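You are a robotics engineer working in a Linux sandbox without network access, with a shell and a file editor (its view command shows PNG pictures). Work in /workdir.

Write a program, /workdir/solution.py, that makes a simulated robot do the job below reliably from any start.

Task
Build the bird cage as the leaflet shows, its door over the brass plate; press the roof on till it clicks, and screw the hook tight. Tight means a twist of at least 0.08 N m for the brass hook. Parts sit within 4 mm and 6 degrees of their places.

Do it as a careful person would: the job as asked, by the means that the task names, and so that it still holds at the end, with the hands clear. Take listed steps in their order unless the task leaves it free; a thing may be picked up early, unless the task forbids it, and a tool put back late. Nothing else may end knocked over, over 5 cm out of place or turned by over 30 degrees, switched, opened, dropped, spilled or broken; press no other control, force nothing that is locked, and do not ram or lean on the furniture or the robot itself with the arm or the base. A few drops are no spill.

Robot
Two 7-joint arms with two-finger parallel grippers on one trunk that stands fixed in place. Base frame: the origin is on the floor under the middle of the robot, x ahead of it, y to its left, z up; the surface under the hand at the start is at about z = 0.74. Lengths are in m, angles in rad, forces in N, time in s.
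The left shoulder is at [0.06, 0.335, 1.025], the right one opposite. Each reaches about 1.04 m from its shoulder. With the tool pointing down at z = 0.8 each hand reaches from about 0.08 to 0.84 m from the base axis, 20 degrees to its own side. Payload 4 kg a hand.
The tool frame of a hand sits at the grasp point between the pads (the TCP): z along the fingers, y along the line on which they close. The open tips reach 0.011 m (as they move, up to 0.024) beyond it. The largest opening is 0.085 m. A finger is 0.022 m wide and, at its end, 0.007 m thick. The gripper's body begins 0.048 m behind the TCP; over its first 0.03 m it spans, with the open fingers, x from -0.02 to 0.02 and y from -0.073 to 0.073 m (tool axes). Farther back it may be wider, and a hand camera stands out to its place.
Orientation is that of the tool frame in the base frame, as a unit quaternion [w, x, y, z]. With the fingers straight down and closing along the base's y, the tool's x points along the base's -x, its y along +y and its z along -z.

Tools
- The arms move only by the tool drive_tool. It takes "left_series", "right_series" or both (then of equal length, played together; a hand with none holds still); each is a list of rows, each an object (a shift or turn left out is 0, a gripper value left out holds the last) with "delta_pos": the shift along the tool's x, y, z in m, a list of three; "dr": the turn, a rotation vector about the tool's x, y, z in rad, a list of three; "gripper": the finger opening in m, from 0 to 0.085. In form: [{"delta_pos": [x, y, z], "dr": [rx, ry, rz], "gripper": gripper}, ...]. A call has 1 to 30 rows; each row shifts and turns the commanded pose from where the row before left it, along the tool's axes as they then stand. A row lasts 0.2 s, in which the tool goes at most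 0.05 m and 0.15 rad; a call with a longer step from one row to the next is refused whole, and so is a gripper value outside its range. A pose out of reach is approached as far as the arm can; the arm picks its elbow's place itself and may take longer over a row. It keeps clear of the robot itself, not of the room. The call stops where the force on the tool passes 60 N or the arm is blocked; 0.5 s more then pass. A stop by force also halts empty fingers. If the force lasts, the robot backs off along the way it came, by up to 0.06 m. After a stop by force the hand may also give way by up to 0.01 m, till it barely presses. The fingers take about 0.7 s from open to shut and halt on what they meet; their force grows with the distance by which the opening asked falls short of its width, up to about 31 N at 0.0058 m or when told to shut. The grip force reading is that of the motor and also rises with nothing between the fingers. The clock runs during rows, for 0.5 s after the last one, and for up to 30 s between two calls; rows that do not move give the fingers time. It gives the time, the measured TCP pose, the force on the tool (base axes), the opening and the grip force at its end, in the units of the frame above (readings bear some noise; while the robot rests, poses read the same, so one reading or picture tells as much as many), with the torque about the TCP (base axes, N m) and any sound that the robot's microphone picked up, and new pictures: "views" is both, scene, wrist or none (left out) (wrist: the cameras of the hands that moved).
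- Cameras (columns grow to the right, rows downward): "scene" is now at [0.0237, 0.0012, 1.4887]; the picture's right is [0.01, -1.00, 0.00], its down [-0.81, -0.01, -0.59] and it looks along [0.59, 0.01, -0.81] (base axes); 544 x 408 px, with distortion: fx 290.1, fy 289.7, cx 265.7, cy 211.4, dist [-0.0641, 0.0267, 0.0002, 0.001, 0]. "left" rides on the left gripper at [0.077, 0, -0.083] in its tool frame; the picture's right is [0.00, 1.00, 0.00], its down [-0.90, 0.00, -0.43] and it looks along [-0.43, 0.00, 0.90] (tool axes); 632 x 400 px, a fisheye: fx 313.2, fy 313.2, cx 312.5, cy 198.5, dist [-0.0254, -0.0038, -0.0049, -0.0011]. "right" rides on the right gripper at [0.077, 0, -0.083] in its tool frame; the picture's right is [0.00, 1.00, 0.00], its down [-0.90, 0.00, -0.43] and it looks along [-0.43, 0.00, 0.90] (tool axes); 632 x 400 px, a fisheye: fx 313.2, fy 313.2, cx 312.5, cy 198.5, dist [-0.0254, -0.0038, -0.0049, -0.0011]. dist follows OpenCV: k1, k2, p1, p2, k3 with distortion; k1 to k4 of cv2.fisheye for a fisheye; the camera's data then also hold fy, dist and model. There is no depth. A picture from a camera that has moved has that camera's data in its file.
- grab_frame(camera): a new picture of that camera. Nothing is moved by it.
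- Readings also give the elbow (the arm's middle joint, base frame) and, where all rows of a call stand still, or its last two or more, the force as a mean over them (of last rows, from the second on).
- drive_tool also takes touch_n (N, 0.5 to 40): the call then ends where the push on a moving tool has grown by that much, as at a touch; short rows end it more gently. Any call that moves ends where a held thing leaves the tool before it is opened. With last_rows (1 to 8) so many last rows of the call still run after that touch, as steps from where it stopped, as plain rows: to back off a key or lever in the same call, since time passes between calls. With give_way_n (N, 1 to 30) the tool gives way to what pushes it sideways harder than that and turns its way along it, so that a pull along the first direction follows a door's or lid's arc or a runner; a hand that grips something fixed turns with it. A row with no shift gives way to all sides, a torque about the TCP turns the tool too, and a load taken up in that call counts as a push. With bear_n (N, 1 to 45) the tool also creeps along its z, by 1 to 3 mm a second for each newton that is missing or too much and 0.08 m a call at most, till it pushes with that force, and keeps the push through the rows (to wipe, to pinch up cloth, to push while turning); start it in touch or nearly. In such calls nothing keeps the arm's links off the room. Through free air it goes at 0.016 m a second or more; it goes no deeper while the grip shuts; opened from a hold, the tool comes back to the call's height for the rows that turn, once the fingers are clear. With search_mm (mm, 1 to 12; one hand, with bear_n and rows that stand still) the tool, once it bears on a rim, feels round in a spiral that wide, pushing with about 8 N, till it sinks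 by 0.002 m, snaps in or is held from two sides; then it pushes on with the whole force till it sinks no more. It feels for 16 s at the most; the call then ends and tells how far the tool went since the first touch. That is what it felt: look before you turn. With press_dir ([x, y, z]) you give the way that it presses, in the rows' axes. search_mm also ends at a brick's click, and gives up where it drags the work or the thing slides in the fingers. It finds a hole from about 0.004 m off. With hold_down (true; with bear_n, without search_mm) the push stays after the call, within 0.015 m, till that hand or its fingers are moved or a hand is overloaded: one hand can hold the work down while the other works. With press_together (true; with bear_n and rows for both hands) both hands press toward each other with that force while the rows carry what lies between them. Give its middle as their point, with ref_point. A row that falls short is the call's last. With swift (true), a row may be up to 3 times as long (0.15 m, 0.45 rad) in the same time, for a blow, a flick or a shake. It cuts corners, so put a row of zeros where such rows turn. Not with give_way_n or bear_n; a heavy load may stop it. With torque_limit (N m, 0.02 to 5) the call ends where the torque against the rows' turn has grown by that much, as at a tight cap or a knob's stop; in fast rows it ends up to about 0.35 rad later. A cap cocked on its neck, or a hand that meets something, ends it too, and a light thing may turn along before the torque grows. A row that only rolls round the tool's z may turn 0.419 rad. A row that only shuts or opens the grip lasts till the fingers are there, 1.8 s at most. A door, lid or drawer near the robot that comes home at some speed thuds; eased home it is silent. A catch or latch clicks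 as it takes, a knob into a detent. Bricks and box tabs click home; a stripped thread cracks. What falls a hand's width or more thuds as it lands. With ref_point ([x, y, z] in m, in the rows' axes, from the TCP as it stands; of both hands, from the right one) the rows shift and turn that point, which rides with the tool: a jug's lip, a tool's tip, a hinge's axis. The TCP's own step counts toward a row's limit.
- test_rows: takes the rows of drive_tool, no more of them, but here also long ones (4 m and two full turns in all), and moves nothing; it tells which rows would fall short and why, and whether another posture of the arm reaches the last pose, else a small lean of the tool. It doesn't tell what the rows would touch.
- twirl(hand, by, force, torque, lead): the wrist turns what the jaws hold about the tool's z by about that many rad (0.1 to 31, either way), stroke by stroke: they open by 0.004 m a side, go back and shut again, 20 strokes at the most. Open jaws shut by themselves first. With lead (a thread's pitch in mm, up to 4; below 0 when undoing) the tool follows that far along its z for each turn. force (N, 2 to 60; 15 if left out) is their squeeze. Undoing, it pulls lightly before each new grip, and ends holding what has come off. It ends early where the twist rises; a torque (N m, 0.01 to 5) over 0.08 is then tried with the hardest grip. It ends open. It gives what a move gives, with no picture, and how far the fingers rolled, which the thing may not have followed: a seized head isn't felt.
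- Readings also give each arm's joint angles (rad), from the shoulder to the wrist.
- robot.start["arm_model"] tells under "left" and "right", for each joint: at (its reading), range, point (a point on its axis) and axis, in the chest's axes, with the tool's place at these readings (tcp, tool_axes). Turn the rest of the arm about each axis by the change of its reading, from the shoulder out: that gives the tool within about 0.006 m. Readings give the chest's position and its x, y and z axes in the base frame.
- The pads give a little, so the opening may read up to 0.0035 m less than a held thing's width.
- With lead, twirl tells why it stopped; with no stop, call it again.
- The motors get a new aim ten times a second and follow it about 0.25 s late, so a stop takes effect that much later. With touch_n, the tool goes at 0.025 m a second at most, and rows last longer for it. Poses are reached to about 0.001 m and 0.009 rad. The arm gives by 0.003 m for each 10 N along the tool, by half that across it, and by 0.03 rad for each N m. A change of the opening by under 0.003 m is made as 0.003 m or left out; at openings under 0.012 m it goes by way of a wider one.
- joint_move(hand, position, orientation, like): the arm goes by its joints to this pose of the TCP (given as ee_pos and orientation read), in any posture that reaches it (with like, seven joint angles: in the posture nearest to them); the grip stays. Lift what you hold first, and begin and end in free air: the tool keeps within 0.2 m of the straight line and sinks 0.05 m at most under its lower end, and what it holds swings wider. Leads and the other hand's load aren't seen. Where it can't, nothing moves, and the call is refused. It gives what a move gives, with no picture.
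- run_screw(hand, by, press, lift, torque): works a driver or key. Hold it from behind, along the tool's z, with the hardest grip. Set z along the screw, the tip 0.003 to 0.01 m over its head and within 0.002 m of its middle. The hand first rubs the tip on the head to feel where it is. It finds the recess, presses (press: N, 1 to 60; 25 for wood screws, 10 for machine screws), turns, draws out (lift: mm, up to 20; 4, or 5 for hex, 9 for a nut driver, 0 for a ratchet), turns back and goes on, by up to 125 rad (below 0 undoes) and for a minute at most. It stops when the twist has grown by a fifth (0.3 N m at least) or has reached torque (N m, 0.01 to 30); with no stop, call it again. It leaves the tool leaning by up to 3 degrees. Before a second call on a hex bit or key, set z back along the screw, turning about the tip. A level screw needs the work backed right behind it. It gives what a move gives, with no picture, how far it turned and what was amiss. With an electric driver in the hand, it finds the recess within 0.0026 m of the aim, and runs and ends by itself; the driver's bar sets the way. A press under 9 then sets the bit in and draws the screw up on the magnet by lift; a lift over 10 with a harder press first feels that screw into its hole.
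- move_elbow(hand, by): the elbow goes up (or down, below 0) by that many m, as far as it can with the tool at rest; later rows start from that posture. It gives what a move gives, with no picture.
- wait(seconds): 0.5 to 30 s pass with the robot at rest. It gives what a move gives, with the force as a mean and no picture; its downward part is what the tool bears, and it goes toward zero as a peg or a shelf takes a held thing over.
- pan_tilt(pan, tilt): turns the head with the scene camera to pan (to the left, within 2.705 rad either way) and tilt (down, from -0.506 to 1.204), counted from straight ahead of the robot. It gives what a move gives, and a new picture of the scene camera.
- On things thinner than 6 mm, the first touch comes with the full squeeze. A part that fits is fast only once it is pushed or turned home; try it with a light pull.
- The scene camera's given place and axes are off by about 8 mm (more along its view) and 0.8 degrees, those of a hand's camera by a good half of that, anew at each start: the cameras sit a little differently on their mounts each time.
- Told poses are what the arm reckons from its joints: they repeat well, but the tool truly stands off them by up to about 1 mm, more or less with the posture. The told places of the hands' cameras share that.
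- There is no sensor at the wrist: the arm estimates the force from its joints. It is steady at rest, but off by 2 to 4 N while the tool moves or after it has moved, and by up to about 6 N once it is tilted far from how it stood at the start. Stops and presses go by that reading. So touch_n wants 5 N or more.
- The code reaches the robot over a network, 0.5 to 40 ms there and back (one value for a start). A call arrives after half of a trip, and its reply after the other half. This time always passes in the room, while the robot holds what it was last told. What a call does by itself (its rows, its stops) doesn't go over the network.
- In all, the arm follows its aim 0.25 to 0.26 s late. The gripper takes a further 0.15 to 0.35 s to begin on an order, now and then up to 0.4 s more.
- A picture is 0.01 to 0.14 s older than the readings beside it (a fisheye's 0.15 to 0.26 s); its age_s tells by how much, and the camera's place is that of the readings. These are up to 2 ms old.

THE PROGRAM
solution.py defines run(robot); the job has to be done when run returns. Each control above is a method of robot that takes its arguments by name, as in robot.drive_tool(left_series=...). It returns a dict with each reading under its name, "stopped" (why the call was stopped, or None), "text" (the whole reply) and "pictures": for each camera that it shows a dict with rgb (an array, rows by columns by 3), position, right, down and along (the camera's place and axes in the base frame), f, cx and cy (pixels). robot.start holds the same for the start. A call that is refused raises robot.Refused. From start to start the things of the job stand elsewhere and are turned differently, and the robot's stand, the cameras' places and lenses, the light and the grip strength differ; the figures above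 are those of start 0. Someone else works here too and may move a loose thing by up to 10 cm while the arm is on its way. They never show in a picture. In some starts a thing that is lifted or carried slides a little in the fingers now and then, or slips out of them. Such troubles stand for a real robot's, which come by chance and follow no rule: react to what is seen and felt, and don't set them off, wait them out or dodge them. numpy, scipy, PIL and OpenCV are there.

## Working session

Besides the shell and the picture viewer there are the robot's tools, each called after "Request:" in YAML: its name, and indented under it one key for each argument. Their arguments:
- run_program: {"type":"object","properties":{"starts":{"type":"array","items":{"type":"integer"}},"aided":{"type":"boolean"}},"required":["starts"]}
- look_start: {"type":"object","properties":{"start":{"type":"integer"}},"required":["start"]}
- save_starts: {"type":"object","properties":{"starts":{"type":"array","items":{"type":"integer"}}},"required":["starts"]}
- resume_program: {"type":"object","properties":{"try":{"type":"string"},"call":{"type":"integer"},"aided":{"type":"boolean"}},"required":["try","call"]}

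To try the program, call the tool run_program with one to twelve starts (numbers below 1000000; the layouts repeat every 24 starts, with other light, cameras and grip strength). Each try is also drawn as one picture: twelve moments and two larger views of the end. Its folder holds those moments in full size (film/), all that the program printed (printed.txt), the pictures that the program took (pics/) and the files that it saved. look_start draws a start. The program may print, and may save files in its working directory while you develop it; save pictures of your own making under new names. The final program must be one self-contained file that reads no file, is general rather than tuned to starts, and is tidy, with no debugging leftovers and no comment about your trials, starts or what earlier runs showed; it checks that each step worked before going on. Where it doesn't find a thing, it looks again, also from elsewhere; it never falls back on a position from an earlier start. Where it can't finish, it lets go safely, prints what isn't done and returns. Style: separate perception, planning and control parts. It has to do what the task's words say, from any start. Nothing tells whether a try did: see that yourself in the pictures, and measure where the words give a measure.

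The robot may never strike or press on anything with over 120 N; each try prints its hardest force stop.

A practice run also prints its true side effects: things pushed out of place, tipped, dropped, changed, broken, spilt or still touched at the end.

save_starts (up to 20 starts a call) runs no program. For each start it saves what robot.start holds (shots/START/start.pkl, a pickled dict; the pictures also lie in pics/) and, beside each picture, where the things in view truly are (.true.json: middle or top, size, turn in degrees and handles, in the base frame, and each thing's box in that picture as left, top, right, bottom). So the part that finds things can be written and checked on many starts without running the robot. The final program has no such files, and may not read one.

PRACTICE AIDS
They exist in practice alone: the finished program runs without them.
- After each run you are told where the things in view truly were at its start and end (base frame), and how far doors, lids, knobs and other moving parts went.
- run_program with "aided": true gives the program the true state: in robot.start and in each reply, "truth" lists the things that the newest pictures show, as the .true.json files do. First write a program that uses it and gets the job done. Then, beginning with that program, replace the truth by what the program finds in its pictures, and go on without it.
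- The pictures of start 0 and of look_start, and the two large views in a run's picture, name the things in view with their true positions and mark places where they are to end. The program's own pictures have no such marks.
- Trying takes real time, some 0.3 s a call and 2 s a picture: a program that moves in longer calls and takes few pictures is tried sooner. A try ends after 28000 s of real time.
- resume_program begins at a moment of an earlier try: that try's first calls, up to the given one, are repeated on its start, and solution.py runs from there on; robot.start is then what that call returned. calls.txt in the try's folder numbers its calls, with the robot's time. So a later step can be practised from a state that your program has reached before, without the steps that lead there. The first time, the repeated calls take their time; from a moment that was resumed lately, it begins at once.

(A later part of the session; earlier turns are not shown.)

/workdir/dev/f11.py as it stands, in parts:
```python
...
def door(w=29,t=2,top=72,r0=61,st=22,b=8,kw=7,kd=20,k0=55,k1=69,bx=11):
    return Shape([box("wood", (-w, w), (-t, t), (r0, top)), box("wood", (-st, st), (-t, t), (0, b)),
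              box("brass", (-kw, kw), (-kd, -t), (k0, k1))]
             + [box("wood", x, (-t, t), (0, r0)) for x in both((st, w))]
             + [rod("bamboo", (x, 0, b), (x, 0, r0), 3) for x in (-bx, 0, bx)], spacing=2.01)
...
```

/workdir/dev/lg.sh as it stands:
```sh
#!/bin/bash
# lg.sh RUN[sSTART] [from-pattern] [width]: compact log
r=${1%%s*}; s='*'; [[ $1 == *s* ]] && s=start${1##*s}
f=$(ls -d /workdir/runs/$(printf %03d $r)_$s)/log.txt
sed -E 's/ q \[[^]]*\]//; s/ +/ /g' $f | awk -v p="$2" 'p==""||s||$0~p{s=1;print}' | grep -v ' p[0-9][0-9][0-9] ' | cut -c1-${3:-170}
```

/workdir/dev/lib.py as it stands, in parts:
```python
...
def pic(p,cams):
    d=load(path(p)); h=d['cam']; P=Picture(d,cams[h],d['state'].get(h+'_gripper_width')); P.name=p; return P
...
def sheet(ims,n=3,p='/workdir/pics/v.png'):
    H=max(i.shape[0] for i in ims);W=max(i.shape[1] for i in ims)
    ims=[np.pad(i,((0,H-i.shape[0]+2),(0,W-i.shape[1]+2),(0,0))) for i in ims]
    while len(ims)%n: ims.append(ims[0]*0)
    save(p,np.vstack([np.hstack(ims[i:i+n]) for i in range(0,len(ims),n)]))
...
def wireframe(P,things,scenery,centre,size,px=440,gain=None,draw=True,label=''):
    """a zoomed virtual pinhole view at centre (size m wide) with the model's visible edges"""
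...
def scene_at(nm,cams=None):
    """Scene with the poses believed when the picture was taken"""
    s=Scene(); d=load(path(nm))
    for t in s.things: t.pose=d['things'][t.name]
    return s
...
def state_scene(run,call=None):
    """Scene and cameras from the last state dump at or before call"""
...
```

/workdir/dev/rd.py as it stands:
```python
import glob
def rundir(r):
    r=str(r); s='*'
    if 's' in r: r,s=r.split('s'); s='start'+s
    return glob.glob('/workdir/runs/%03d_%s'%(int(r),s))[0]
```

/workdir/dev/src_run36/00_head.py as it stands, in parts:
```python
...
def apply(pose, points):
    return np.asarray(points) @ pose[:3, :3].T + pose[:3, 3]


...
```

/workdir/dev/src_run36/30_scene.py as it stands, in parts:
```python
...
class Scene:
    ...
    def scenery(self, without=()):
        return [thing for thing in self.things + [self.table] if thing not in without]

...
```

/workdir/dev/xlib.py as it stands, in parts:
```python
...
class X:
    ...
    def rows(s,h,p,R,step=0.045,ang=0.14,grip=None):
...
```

```bash
cd /workdir; cat src/50_plans.py
```

```text
# ======================================================================================
# Planning: grips, transfers, views and the way of the rack
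# ======================================================================================

CARRY_Z = TABLE_Z + PIN_TOP + 16 * MM   # a carried part's underside passes this high
UNSEAT = 0.05                           # a part is free of its holder this far up
BACK_OFF = 0.04                         # the last stretch to a grip runs along the fingers
STAND_BY = 0.15                         # a hand that takes a part over first stands this far from it


class Grips(namedtuple("Grips", "width opening poses turns")):
    """The ways to hold a part.

    width: of the part between the pads; opening: of the fingers on their way to it;
    poses: tool poses in the part's frame, each with its cost; turns: yaws at which the part looks the same.
    """

    @property
    def release(self):
        return min(self.width + 0.008, self.opening)

    @property
    def bite(self):
        """The space that the pads close on."""
        half, tip = self.opening / 2 / MM, fingertip(self.width) / MM
        return Shape([box("hand", (-11, 11), (-half, half), (tip - 37.5, tip))])


Transfer = namedtuple("Transfer", "cost grip start_turn goal_turn long_way joints relay", defaults=[None])
# The other hand's share in a transfer: its grip and first joints, and the part's pose as it changes hands.
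Relay = namedtuple("Relay", "grip joints meeting")
# How the left camera looks at a place; the right one's is mirrored. With a sweep, it waits and
# first looks that many degrees further round, and swings over for a second look.
View = namedtuple("View", "azimuth elevation distance sweep", defaults=[0])


def pinch(x, y, z, width, yaw=0, lean=0, camera=1):
    """A tool pose from above with the middle of its fingertips at (x, y, z).

    It closes across the direction yaw; lean tips the wrist toward that direction,
    and camera tells whether the camera rides on that side (1) or on the other (-1).
    """
    return (shift(x * MM, y * MM, z * MM) @ turn("z", yaw) @ turn("y", lean) @ turn("z", 90 - 90 * camera)
            @ turn("x", 180) @ shift(z=-fingertip(width)))


def dip(lean):
    """How far a leaning fingertip's corner lies under its middle, in mm."""
    return 11 * abs(math.sin(lean * DEG))


def rail_grip(x, lean, camera):
    """A tool pose that holds a grille's top rail flat between the pads."""
    return pinch(x, 0, 142, 0.006, 0, lean, camera) @ shift(z=0.017)


PAN_GRIPS = Grips(0.003, 0.03, [(pinch(x, -68.5, 11, 0.003, 0, 0, camera), (x / 40) ** 2)
                                for x in (-20, 0, 20) for camera in (1, -1)], QUARTERS)
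GRILLE_GRIPS = Grips(0.006, 0.03, [(rail_grip(x, lean, camera), (x / 25) ** 2 + (lean / 30) ** 2)
                                   for x in (-30, -15, 0, 15, 30) for lean in range(-50, 51, 5)
                                   for camera in (1, -1) if camera * lean < 25], (0,))
CUP_GRIPS = Grips(0.037, 0.06, [(pinch(-5 * math.sin(lean * DEG), 0, 13.5 + dip(lean), 0.037, 0, lean, -1),
                                 (lean / 40) ** 2) for lean in (35, 45, 55)], range(0, 360, 10))
PERCH_GRIPS = Grips(0.012, 0.035, [(pinch(x, 0, dip(lean) - depth, 0.012, 0, lean, camera),
                                    (x / 25) ** 2 + (lean / 20) ** 2 + 10 - depth)
                                   for x in (-30, -15, 0, 15, 30) for lean, depth in ((-15, 10), (0, 10), (15, 10), (0, 3.5))
                                   for camera in (1, -1)], (0, 180))
DOOR_GRIPS = Grips(0.014, 0.032, [(pinch(0, -4 - 11 * math.cos(lean * DEG), 55, 0.014, -90, lean, camera),
                                   ((lean - 25) / 15) ** 2 + 6 * (camera < 0))
                                  for lean in range(10, 51, 5) for camera in (1, -1)], (0,))
ROOF_GRIPS = Grips(0.0275, 0.06, [(pinch(0, 0, 38, 0.0275, yaw, lean, camera) @ shift(z=-dip(lean) * MM),
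                                  (lean / 10) ** 2)
                                 for yaw in (0, 45) for lean in (0, 10, 20) for camera in (1, -1)], QUARTERS)
HOOK_GRIPS = Grips(0.026, 0.04, [(pinch(0, 0, 3, 0.026), 0)], (0, 180))


def all_round(z, width, opening, depths, tips, turns=(0,)):
    """Grips that close along a part's x at the height z, coming from directions tipped so far from its top.

    The fingertips pass the part's middle by one of the depths.
    """
    return Grips(width, opening, [(shift(z=z * MM) @ turn("x", tip) @ pinch(0, 0, -depth, width, 90, 0, camera),
                                   max(depths) - depth) for tip in tips for depth in depths for camera in (1, -1)], turns)


def bar_grips(heights):
    """Grips on two bars of a grille, from either face. The fingertips' ends just fit between the bars."""
    return Grips(0.053, 0.0555, [(shift(x * MM, 0, z * MM) @ turn("x", face + tip) @ pinch(0, 0, dip(tip) - depth, 0.053, 90, 0, camera),
                                  (x / 25) ** 2 + (tip / 10) ** 2 + 3.5 - depth)
                                 for x in (-25, 0, 25) for z in heights for face in (-90, 90) for tip in range(-30, 31, 15)
                                 for depth in (2, 3.5) for camera in (1, -1)], (0,))


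LYING_HOOK_GRIPS = all_round(6, 0.026, 0.04, (3, 6), (-75, -60, -45, 45, 60, 75), (0, 180))
# How the other hand takes a part that lies badly, to hand it over.
RELAY_GRIPS = {SIDE_GRILLE: bar_grips((45, 104)), BACK_GRILLE: bar_grips((45, 104)), FRONT_GRILLE: bar_grips((104,)),
               CUP: all_round(20, 0.037, 0.052, (6,), range(90, 181, 15), range(0, 360, 15)),
               DOOR: all_round(36, 0.058, 0.072, (1.3, 4, 7), [*range(-135, -44, 15), *range(45, 136, 15)])}


class Clutter:
    """The things that a hand has to keep clear of."""

    def __init__(self, things):
        self.points = np.vstack([apply(thing.pose, thing.shape.cloud) for thing in things])

    def clearance(self, shape, poses, limit=0.03):
        return min(shape.distance(apply(inverse(pose), self.points), limit) for pose in poses)

    def crowding(self, poses, opening):
        """A cost that grows as a hand at these poses comes near to anything."""
        room = self.clearance(hand_shape(opening), poses, 0.012)
        return ((0.012 - room) / 0.003) ** 2 if room > 1.5 * MM else np.inf


def at_height(pose, z):
    return raised(pose, z - pose[2, 3])


def carry_height(shape, goal):
    return max(CARRY_Z - shape.low[2], goal[2, 3] + 0.022)


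def way_out(side, shape, part_pose, grip, height):
    """Tool poses from a grip up to the carrying height: straight up first, then drawn in if need be."""
    low, rise = part_pose @ grip, max(height + shape.low[2] - shape.bounds(part_pose)[0][2], 0.01)
    return [low, raised(low, min(UNSEAT, rise)), drawn_in(side, raised(low, rise))]


def way_in(goal, grip, height):
    return [at_height(goal, height) @ grip, goal @ grip]


def lay_by(side, over):
    """Where a hand that has taken a part over waits with it, beside its pose over the goal."""
    return shift(y=0.14 * SIGN[side]) @ over


def stop_cost(side, clutter, way, opening):
    """How hard a way to or from a grip is on the arm, and how near to things it takes the hand."""
    low = min(way, key=lambda pose: pose[2, 3])
    strain = posture(side, way + [low @ shift(z=-BACK_OFF)]).strain
    if strain > TOO_HARD:
        return np.inf
    return strain + clutter.crowding([raised(low, z) for z in (0.008, 0.04, 0.08, 0.12)], opening)


class Route:
    """Plans how a part gets to its goal among the other things."""

    def __init__(self, part, goal, grips, things):
        self.shape, self.origin, self.goal, self.grips = part.shape, trued(part.pose), goal, grips
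        self.things = [thing for thing in things if thing is not part]
        self.clutter, self.height = Clutter(self.things), carry_height(part.shape, goal)

    def way_out(self, side, grip):
        return way_out(side, self.shape, self.origin, grip, self.height)

    def start_cost(self, side, grips, grip):
        low, free, high = way = self.way_out(side, grip)
        if hand_shape(grips.width).bounds(low)[0][2] < TABLE_Z + MM:
            return np.inf
        cost = stop_cost(side, self.clutter, way, grips.opening)
        if cost < TOO_HARD:
            hand, approach = hand_shape(grips.opening), [low, low @ shift(z=-BACK_OFF)]
            if min(self.clutter.clearance(hand, approach), hand.room_among(low, self.things)) < 0.5 * MM:
                return np.inf
            if self.clutter.clearance(grips.bite, [low]) < -MM:
                return np.inf
            rise = [pose @ inverse(grip) for pose in line_path(free, high, 0.03)]
            if np.linalg.norm((high - low)[:2, 3]) > MM and self.clutter.clearance(self.shape, rise) < 6 * MM:
                return np.inf
        return cost

    def end_cost(self, side, grip, goal_turn):
        return stop_cost(side, self.clutter, way_in(self.goal @ goal_turn, grip, self.height), self.grips.release)

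    def ends(self, side):
        """Yields each grip with the turns of the goal at which it can be used, and their costs."""
        for grip, cost in self.grips.poses:
            ends = [(cost + self.end_cost(side, grip, turn("z", yaw)), turn("z", yaw)) for yaw in self.grips.turns]
            if min(end[0] for end in ends) < TOO_HARD:
                yield grip, [end for end in ends if end[0] < TOO_HARD]

    def direct(self, side):
        """The easiest way for one hand to take the part to its goal, or None."""
        options, plans = [], []
        for grip, ends in self.ends(side):
            for first in (turn("z", yaw) for yaw in self.grips.turns):
                a = self.start_cost(side, self.grips, first @ grip)
                options += [Transfer(a + b, grip, first, last, False, None) for b, last in ends if a + b < TOO_HARD]
        for option in sorted(options, key=lambda option: option.cost)[:60]:
            low, free, high = self.way_out(side, option.start_turn @ option.grip)
            over, end = way_in(self.goal @ option.goal_turn, option.grip, self.height)
            for long_way in (False, True)[:1 + (gap(high, over)[1] > 60)]:
                way = [lofted(side, low), low, free, high] + line_path(high, over, 0.08, 15, long_way) + [end]
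                strain, joints, _ = posture(side, way)
                if strain < TOO_HARD:
                    plans.append(option._replace(cost=option.cost + strain + len(way) / 20, long_way=long_way, joints=joints))
        return min(plans, key=lambda plan: plan.cost, default=None)

    def relayed(self, giver, taker):
        """The easiest way for one hand to pick the part up and pass it to the other one in the air, or None."""
        if self.shape not in RELAY_GRIPS:
            return None
        holds, plans = RELAY_GRIPS[self.shape], []
        picks = [(cost + self.start_cost(giver, holds, turn("z", yaw) @ grip), turn("z", yaw) @ grip)
                 for grip, cost in holds.poses for yaw in holds.turns
                 if hand_shape(holds.opening).distance(apply(inverse(grip), self.shape.cloud)) > -MM]
        takes = sorted((Transfer(cost, grip, turn("z", yaw), last, False, None) for grip, ends in self.ends(taker)
                        for cost, last in sorted(ends, key=lambda end: end[0])[:2] for yaw in self.grips.turns),
                       key=lambda take: take.cost)
        for pick_cost, pick in sorted(picks, key=lambda pick: pick[0])[:6]:
            if pick_cost > TOO_HARD:
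                break
            giving = [Thing("hand", hand_shape(holds.opening), pick @ shift(z=-back)) for back in (0, 0.03)]
            fitting = (take for take in takes if self._clear_of(giving, take.start_turn @ take.grip))
            meetings = self._meetings(giver, pick)
            for take, (cost, relay) in itertools.product(itertools.islice(fitting, 8), meetings):
                meet = relay.meeting @ take.start_turn @ take.grip
                over, end = way_in(self.goal @ take.goal_turn, take.grip, self.height)
                way = [meet @ shift(z=-STAND_BY), meet] + line_path(meet, lay_by(taker, over), 0.08, 15) + [over, end]
                strain, joints, _ = posture(taker, way)
                if strain < TOO_HARD:
                    plans.append(take._replace(cost=take.cost + pick_cost + cost + strain + len(way) / 20,
                                               joints=joints, relay=relay))
        return min(plans, key=lambda plan: plan.cost, default=None)

    def _clear_of(self, hands, grip):
        hand = hand_shape(self.grips.opening)
        return all(hand.room_among(grip @ shift(z=-back), hands) > 1.5 * MM for back in (0, 0.02, 0.05))

    def _meetings(self, side, grip):
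        """The easiest ways in which a hand can hold the part out to the other one, with their costs."""
        low, free, high = self.way_out(side, grip)
        meetings = []
        for heading, pitch, roll in itertools.product((-120, -90, -60, -30), (0, 25, 50, 75), range(0, 360, 30)):
            tool = shift(0.45, 0, 1.12) @ turn("z", SIGN[side] * heading) @ turn("y", 90 + pitch) @ turn("z", roll)
            way = [lofted(side, low), low, free, high] + line_path(high, tool, 0.08, 15) + [tool @ shift(z=-0.08)]
            strain, joints, _ = posture(side, way)
            meetings.append((strain + len(way) / 20 + ((heading + 90) / 40) ** 2, Relay(grip, joints, tool @ inverse(grip))))
        return [meeting for meeting in meetings if meeting[0] < 15]


def grille_seat(frame, facing):
    """Where a grille stands whose y axis points into the cage, facing that many degrees from its back."""
    return frame @ turn("z", facing - 90) @ shift(0, -GROOVE, SILL)


def drag_stops(start, heading, distance, yaw):
    """The rack's poses as it is turned on the spot, drawn straight and turned again.

    Its handle is the front grille, which would slide in its slot if pushed sideways.
    """
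    turned = upright(*start[:3, 3], heading)
    drawn = turned @ shift(y=-distance)
    return [start, turned, drawn, upright(*drawn[:3, 3], yaw)]


def plan_handle_grip(side, stops, handle):
    """The best grip on the handle for taking the rack through its stops, and the joints to begin with."""
    places = [pose @ handle for a, b in zip(stops, stops[1:]) for pose in [a] + line_path(a, b, 0.03, 10)]
    options = []
    for lean, camera in itertools.product((-20, 0, 20), (1, -1)):
        grip = rail_grip(0, lean, camera)
        way = [place @ grip for place in places]
        strain, joints, _ = posture(side, [lofted(side, way[0])] + way + [lofted(side, way[-1])])
        options.append((strain + (lean / 20) ** 2, grip, joints))
    cost, grip, joints = min(options, key=lambda option: option[0])
    return (grip, joints) if cost < TOO_HARD else None


def plan_drag(side, rack, front, things, price):
    """The rack's stops on a free way to the place that price likes best, or None.

    things are those that do not ride on the rack; price gives a cost for each of many rack poses.
    """
    yaws = yaw_of(rack.pose) + np.arange(-60, 61, 5)
    distances = np.arange(-18, 19) * 0.01
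    drawn = np.array([[drag_stops(rack.pose, yaw, distance, yaw)[2] for distance in distances] for yaw in yaws])
    ends = np.tile(np.array([turn("z", yaw) for yaw in yaws]), (len(yaws), len(distances), 1, 1, 1))
    ends[..., 3] = drawn[:, :, None, :, 3]
    points = np.unique(np.round(Clutter(things).points[:, :2] / 0.008), axis=0) * 0.008
    points = points[np.linalg.norm(points - rack.pose[:2, 3], axis=1) < 0.35]
    room = np.array([abs((points - row[..., None, :2, 3]) @ row[..., :2, :2] - (0, 0.005)).max(-1).min(-1, initial=1)
                     for row in ends])
    mid_yaw, mid_distance = len(yaws) // 2, len(distances) // 2
    free = room >= min(0.117, room[mid_yaw, mid_distance, mid_yaw] - MM)
    free &= (abs(ends[..., 1, 3]) < 0.42) & (ends[..., 0, 3] > 0.56) & (ends[..., 0, 3] < 0.83)
    i, j, k = np.indices(free.shape)
    costs = price(ends) + (abs(i - mid_yaw) + abs(j - mid_distance) + abs(k - i)) / 2

    def between(a, b):
        return slice(min(a, b), max(a, b) + 1)

    tried = 0
    for i, j, k in sorted(np.argwhere(free & (costs < 2 * TOO_HARD)).tolist(), key=lambda index: costs[tuple(index)]):
        if (free[mid_yaw, mid_distance, between(mid_yaw, i)].all() and free[i, between(mid_distance, j), i].all()
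                and free[i, j, between(i, k)].all()):
            stops = drag_stops(rack.pose, yaws[i], distances[j], yaws[k])
            if plan_handle_grip(side, stops, inverse(rack.pose) @ levelled(front.pose)):
                return stops
            tried += 1
            if tried == 200:
                break
    return None


def reach_price(side, rack, seats, things):
    """Prices rack poses by how hard they make it to take grilles to their seats."""
    clutter = Clutter(things)

    def price(ends):
        total = 0
        for part, seat in seats.items():
            height = carry_height(part.shape, seat)
            lift = UNSEAT if part.shape is BACK_GRILLE else height - part.pose[2, 3]
            easiest = np.full(ends.shape[:-2], np.inf)
            for grip, cost in GRILLE_GRIPS.poses:
                cost += stop_cost(side, clutter, way_in(seat, grip, height), GRILLE_GRIPS.opening)
                if cost < TOO_HARD:
                    wrists = ends @ np.r_[wrist_of(inverse(rack.pose) @ raised(part.pose, lift) @ grip), 1]
                    span = np.linalg.norm(wrists[..., :3] - shoulder(side), axis=-1)
                    easiest = np.minimum(easiest, cost + (np.maximum(span - 0.69, 0) / 0.008) ** 2)
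            total = total + np.where(easiest < 18, easiest, np.inf)
        return total
    return price


def home_price(home):
    """Prices rack poses by how far they are from home."""
    def price(ends):
        distance = np.linalg.norm(ends[..., :2, 3] - home[:2, 3], axis=-1)
        degrees = np.arccos(np.clip(ends[..., :2, 0] @ home[:2, 0], -1, 1)) / DEG
        return (distance / 0.006) ** 2 + (degrees / 4) ** 2
    return price


def body(side, pose, elbow):
    """Balls that cover an arm: their middles and radii."""
    joints = [shoulder(side), elbow, wrist_of(pose), apply(pose, (0, 0, -0.06))]
    middles = np.vstack([np.linspace(a, b, 8) for a, b in zip(joints, joints[1:])]
                        + [apply(pose, [(0.075, 0, -0.12), (0, 0.035, -0.01), (0, -0.035, -0.01)])])
    return middles, np.r_[np.full(24, 0.058), 0.05, 0.035, 0.035]


def room_between(a, b):
    return (np.linalg.norm(a[0][:, None] - b[0], axis=2) - a[1][:, None] - b[1]).min()


def plan_views(side, target, wish, things, bodies):
    """Where a hand's camera sees target as nearly as it can from the wished view.

    bodies are those of the other arm, from where it stands now to where it will hover: the hand
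    gets there clear of the first, waits clear of them all and sweeps clear of the last.
    Yields the way there, the arc of the sweep and the joints to begin with, the best first.
    """
    clutter, options = Clutter(things), []
    for across, up, back, roll, share in itertools.product(range(-45, 46, 15), (-15, 0, 15), (0, 0.04, 0.08),
                                                           range(0, 360, 45), (1, 0.6, 0) if wish.sweep else (1,)):
        sweep = wish.sweep * share
        azimuths = SIGN[side] * (wish.azimuth + across + np.linspace(sweep, 0, math.ceil(abs(sweep) / 15) + 1))
        arc = [viewpoint(target, azimuth, wish.elevation + up, wish.distance + back, roll) for azimuth in azimuths]
        standoff = shift(*unit((arc[0] @ MOUNT)[:3, 3] - target) * 0.06) @ arc[0]
        way = [lofted(side, standoff), standoff]
        strain, joints, elbows = posture(side, way + arc)
        cost = strain + (across / 12) ** 2 + (up / 15) ** 2 + back / 0.03 + (roll % 180 > 0) + 12 * (1 - share) ** 2
        if cost < TOO_HARD:
            options.append((cost, way, arc, joints, elbows))
    for _, way, arc, joints, elbows in sorted(options, key=lambda option: option[0]):
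        own = [body(side, pose, elbow) for pose, elbow in zip(way + arc, elbows)]
        coming, looking = own[:len(way)], own[len(way):]
        pairs = itertools.chain(*map(itertools.product, (coming, looking[:1], looking), (bodies[:1], bodies, bodies[-1:])))
        rooms = [room_between(*pair) for pair in pairs]
        if min(rooms) > 0.025 and min(middles[:, 2].min() for middles, _ in own) > 0.8:
            if clutter.clearance(hand_shape(0.085), way + arc) > 0.025:
                yield way, arc, joints
```

```bash
cd /workdir/dev; cat > d1.py <<'E'
from lib import *
import sys
run=sys.argv[1]; s,cams=state_scene(run,int(sys.argv[2])); ims=[]
for n in sys.argv[3:]:
    P=pic(f'{run}/p{int(n):03d}',cams); sc=scene_at(P.name)
    c=apply(sc.door.pose,(0,0,0.025))
    for draw in (False,True):
        ims.append(wireframe(P,[sc.door,sc.front],sc.scenery(),c,0.13,px=420,draw=draw))
sheet(ims,4)
E
OMP_NUM_THREADS=1 python3 d1.py 36s27 530 137 138 141 142 145 146
```

```text
(no output)
```

View /workdir/pics/v.png

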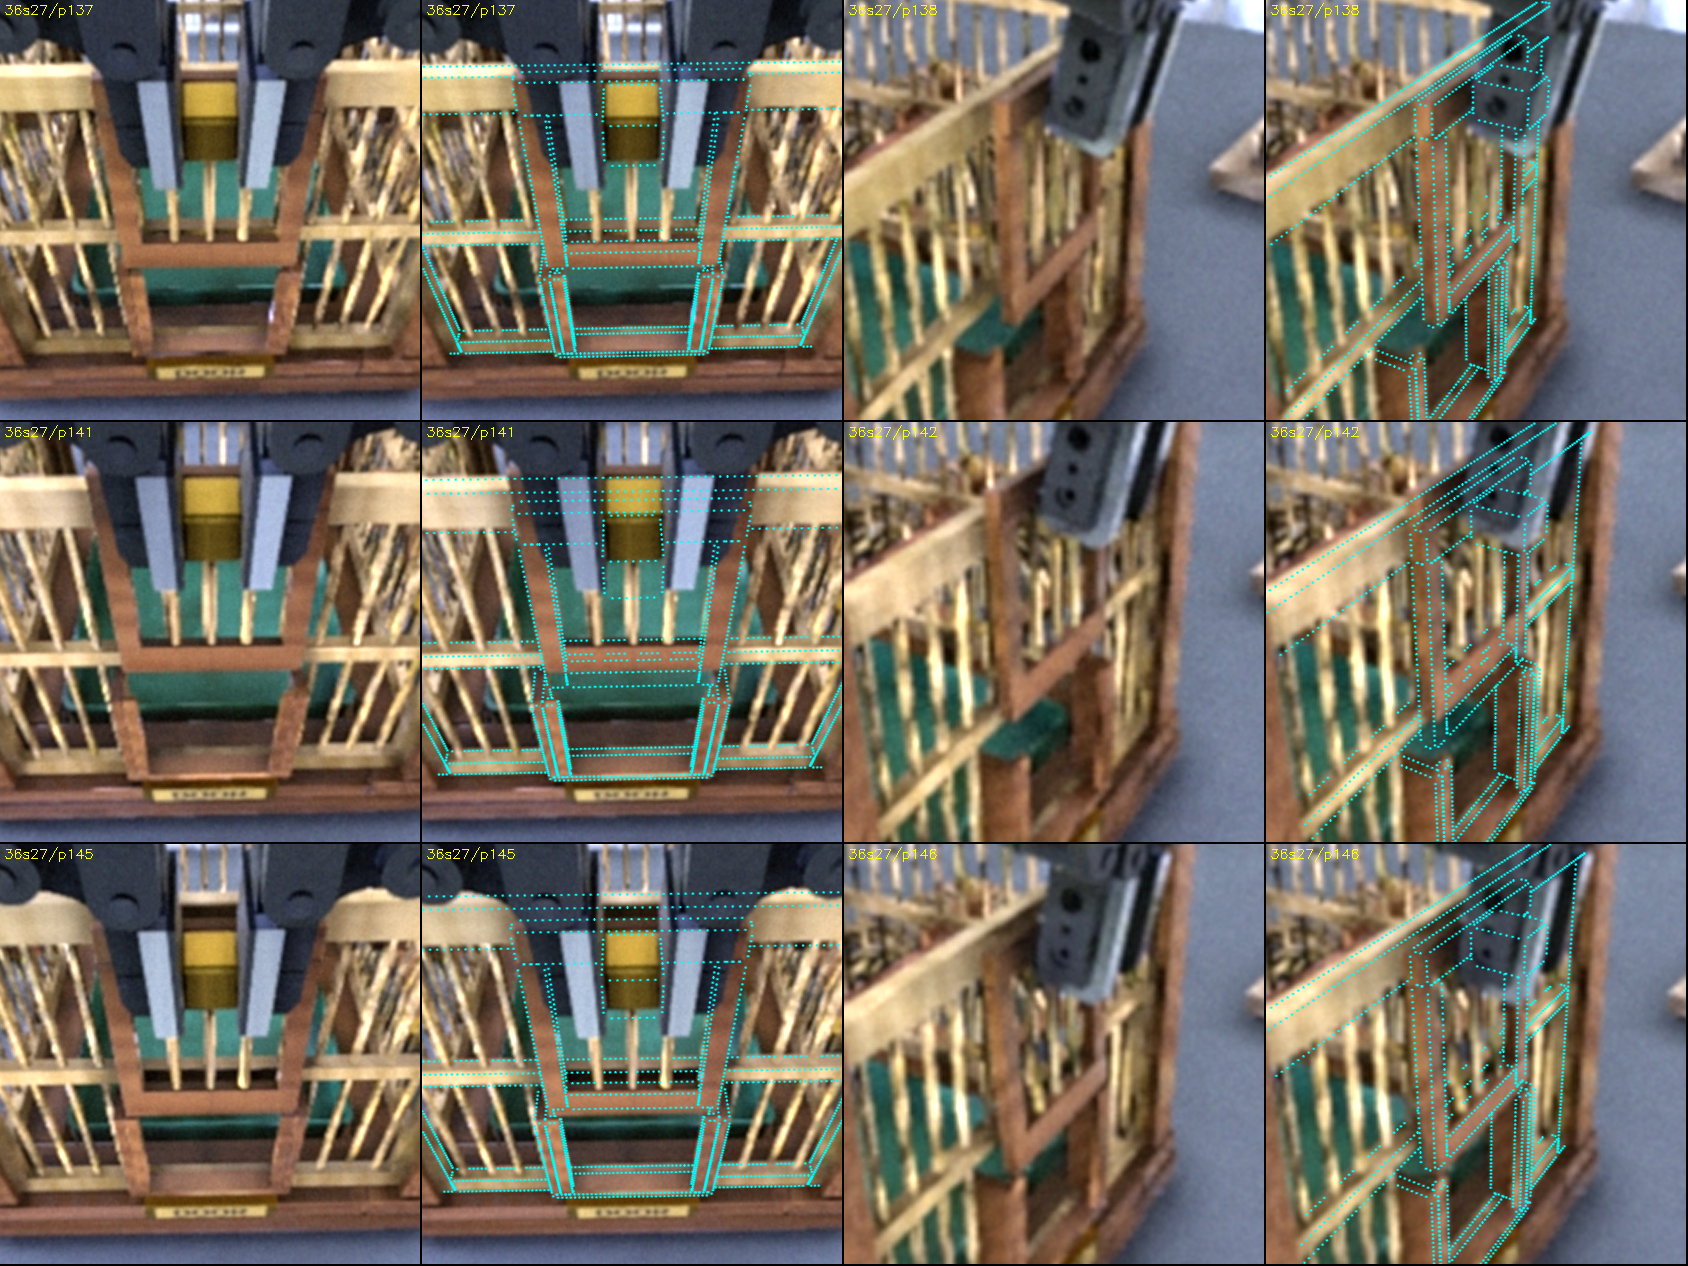

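```bash
cd /workdir/dev; ls ../runs/036_start27 | grep -E "^f.*p1(32|34|36|38|40)" ; dev=1; ./lg.sh 36s27 '== run sliding' 200 | head -42
```

```text
f192_p132.jpg
f193_p132.jpg
f194_p132.jpg
f195_p132.jpg
f196_p134.jpg
f197_p134.jpg
f198_p136.jpg
f199_p136.jpg
f200_p138.jpg
f201_p138.jpg
f202_p138.jpg
f203_p138.jpg
f204_p138.jpg
f205_p140.jpg
f206_p140.jpg
f207_p140.jpg
f208_p140.jpg
f209_p140.jpg
== run sliding door right cost 3.9 
 #515 l drive 3 [0.5206, 0.0128, 1.0303] F [-0.8, -0.1, 0.0] [0.0, 0.11, 0.01] w 0.0139 ey 0.36 t 962.2
 #516 l joint 0 [0.3302, 0.3802, 1.1399] F [-1.5, 1.4, 0.0] [-0.17, -0.01, -0.25] w 0.0139 ey 0.33 t 966.5
 #517 r drive 5 [0.349, -0.0994, 1.0423] F [2.4, 1.6, 1.5] [-0.21, 0.34, 0.02] w 0.0853 ey -0.28 t 968.0
 #518 r joint 0 [0.4774, -0.3271, 1.0298] F [0.6, 4.0, 1.3] [-0.51, 0.08, -0.21] w 0.0853 ey -0.44 t 984.1
 #519 r drive 1 [0.4773, -0.3272, 1.0298] F [0.6, 4.0, 1.2] [-0.51, 0.08, -0.22] w 0.0325 ey -0.44 t 985.4
 FIT door holder:0.83 | door holder [ 0.6 0.4 0. 0. 0. -0. ] n 268
 FIT sliding door:0.82 | sliding door [ 0.1 0.2 0. 0.3 0. -0.1] n 100
 FIT hook:0.61 | hook [-0. -0. 0. -0.5 0. 0.2] n 55
 FIT door holder:0.83 | door holder [-0. -0.2 0. 0. 0. -0. ] n 154
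 #522 r drive 4 [0.4677, -0.3262, 0.8855] F [0.0, 1.1, 0.5] [-0.12, -0.07, -0.02] w 0.0325 ey -0.45 t 988.1
 FIT door holder:0.65 | door holder [-0.2 -0.3 0. 0. 0. 0.1] n 311
 FIT sliding door:0.67 | sliding door [-0. 0.3 0. 0. 0. 0.2] n 91
 FIT hook:0.67 | hook [ 0.3 -0.1 0. 0.5 0. -0.3] n 80
 FIT door holder:0.52 | door holder [-0.2 0.9 0. 0. 0. 0.7] n 175
 #525 r drive 1 [0.4675, -0.3257, 0.8753] F [-0.5, 2.4, 0.1] [-0.22, -0.14, -0.25] w 0.0325 ey -0.45 t 990.2
 #526 r drive 8 {'touch_n': 9} [0.4775, -0.3276, 0.836] F [-0.7, 2.1, 0.4] [-0.34, -0.2, -0.15] w 0.0325 ey -0.44 t 992.3
 #527 r drive 1 [0.4776, -0.3274, 0.8368] F [-0.9, 2.3, 0.2] [-0.31, -0.24, -0.1] w 0.0139 ey -0.45 t 993.6
== lift sliding door 
 #528 r drive 12 [0.478, -0.3274, 1.023] F [1.1, 3.0, 2.0] [-0.31, 0.24, -0.26] w 0.0139 ey -0.44 t 996.5
== carry_over sliding door 
 FIT sliding door:0.55 | sliding door [ 1.8 -0.3 1.5 0.3 -3.8 -0.3] n 108
 FIT sliding door:0.51 | sliding door [ 2. 0.1 1.3 0.6 -4. 0.5] n 110
 FIT sliding door:0.49 | sliding door [ 0.2 -0. -5.3 0.5 -4. 0.3] n 105
 FIT sliding door:0.52 | sliding door [ -3.9 -0.4 -11. 0.3 -3.2 0.4] n 95
 HOLD [ 1.5 -0.5 1.9 0.4 -4. -0.5] 0.5s
 #531 l joint 0 [0.4483, 0.1613, 1.0302] F [-0.4, 0.2, -1.4] [-0.35, 0.31, 0.08] w 0.0139 ey 0.33 t 1006.8
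 #532 l drive 3 [0.4729, 0.1185, 0.9556] F [0.9, 0.9, -1.9] [-0.34, 0.42, -0.02] w 0.0853 ey 0.32 t 1008.4
 #533 r drive 13 [0.4816, -0.019, 1.025] F [1.7, 0.7, 1.7] [-0.15, 0.18, -0.04] w 0.0139 ey -0.30 t 1011.5
 FIT cage frame:0.65/0.76 | cage frame [ 0.1 -0.6 0. 0. 0. -0. ] n 570
 FIT sliding door:0.61/0.83 cage frame:0.64/0.76 front grille:0.61/0.67 | sliding door [-0.1 -0.4 -0.3 -0.4 2.6 0.1] cage frame [0. 0. 0. 0. 0. 0.] front grille [ 0.2 0.1 0. -0.1 0. 0. ] n 1374
 HOLD [ 1.5 -0.9 1.5 -0.1 -1.3 -0.4] 2.5s
 BRING [-1.19 -4.02 -0.35 -2.41 0.46 0.22]
 #538 r drive 5 {'touch_n': 9} [0.4826, -0.0193, 1.0244] F [-1.3, 0.1, 1.3] [0.0, -0.13, 0.05] w 0.0139 ey -0.30 t 1017.5
 FIT cage frame:0.60/0.70 | cage frame [-0. -0. 0. 0. 0. 0.] n 577
 FIT sliding door:0.56/0.88 cage frame:0.59/0.71 front grille:0.61/0.66 | sliding door [ 0.3 -0.2 -0.1 0.2 -0.1 0.1] cage frame [0. 0. 0. 0. 0. 0.] front grille [ 0.1 0.2 -0. -0.1 0. 0. ] n 1367
 HOLD [ 1.8 -1. 1.4 0.1 -1.4 -0.3] 2.5s
 BRING [ 0.14 0.35 0.2 0.21 -0.14 0.03]
 #543 r drive 4 {'touch_n': 9} [0.4826, -0.0191, 1.0241] F [-1.1, 1.1, 0.8] [-0.12, 0.0, 0.01] w 0.0139 ey -0.30 t 1023.4
 ENDCOST 2.0
 ENDCOST 3.5
 #544 r drive 19 {'touch_n': 9} [0.4825, -0.0195, 0.9327] F [0.8, 1.6, 0.4] [-0.28, 0.07, -0.07] w 0.0139 ey -0.29 t 1027.7
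```

```bash
cd /workdir/dev; cat > d2.py <<'E'
import cv2,numpy as np,sys,glob
from rd import rundir
r=rundir(sys.argv[1]); rows=[]
for f in sys.argv[2:]:
    a=cv2.imread(glob.glob(f'{r}/f{int(f):03d}_*.jpg')[0]); T=np.split(a,a.shape[0]//800)
    rows.append(np.hstack([cv2.resize(t[150:650,380:900],None,fx=1.6,fy=1.6,interpolation=cv2.INTER_CUBIC) for t in T]))
cv2.imwrite('/workdir/pics/v.png',np.vstack(rows))
E
python3 d2.py 36s27 201 206
```

```text
(no output)
```

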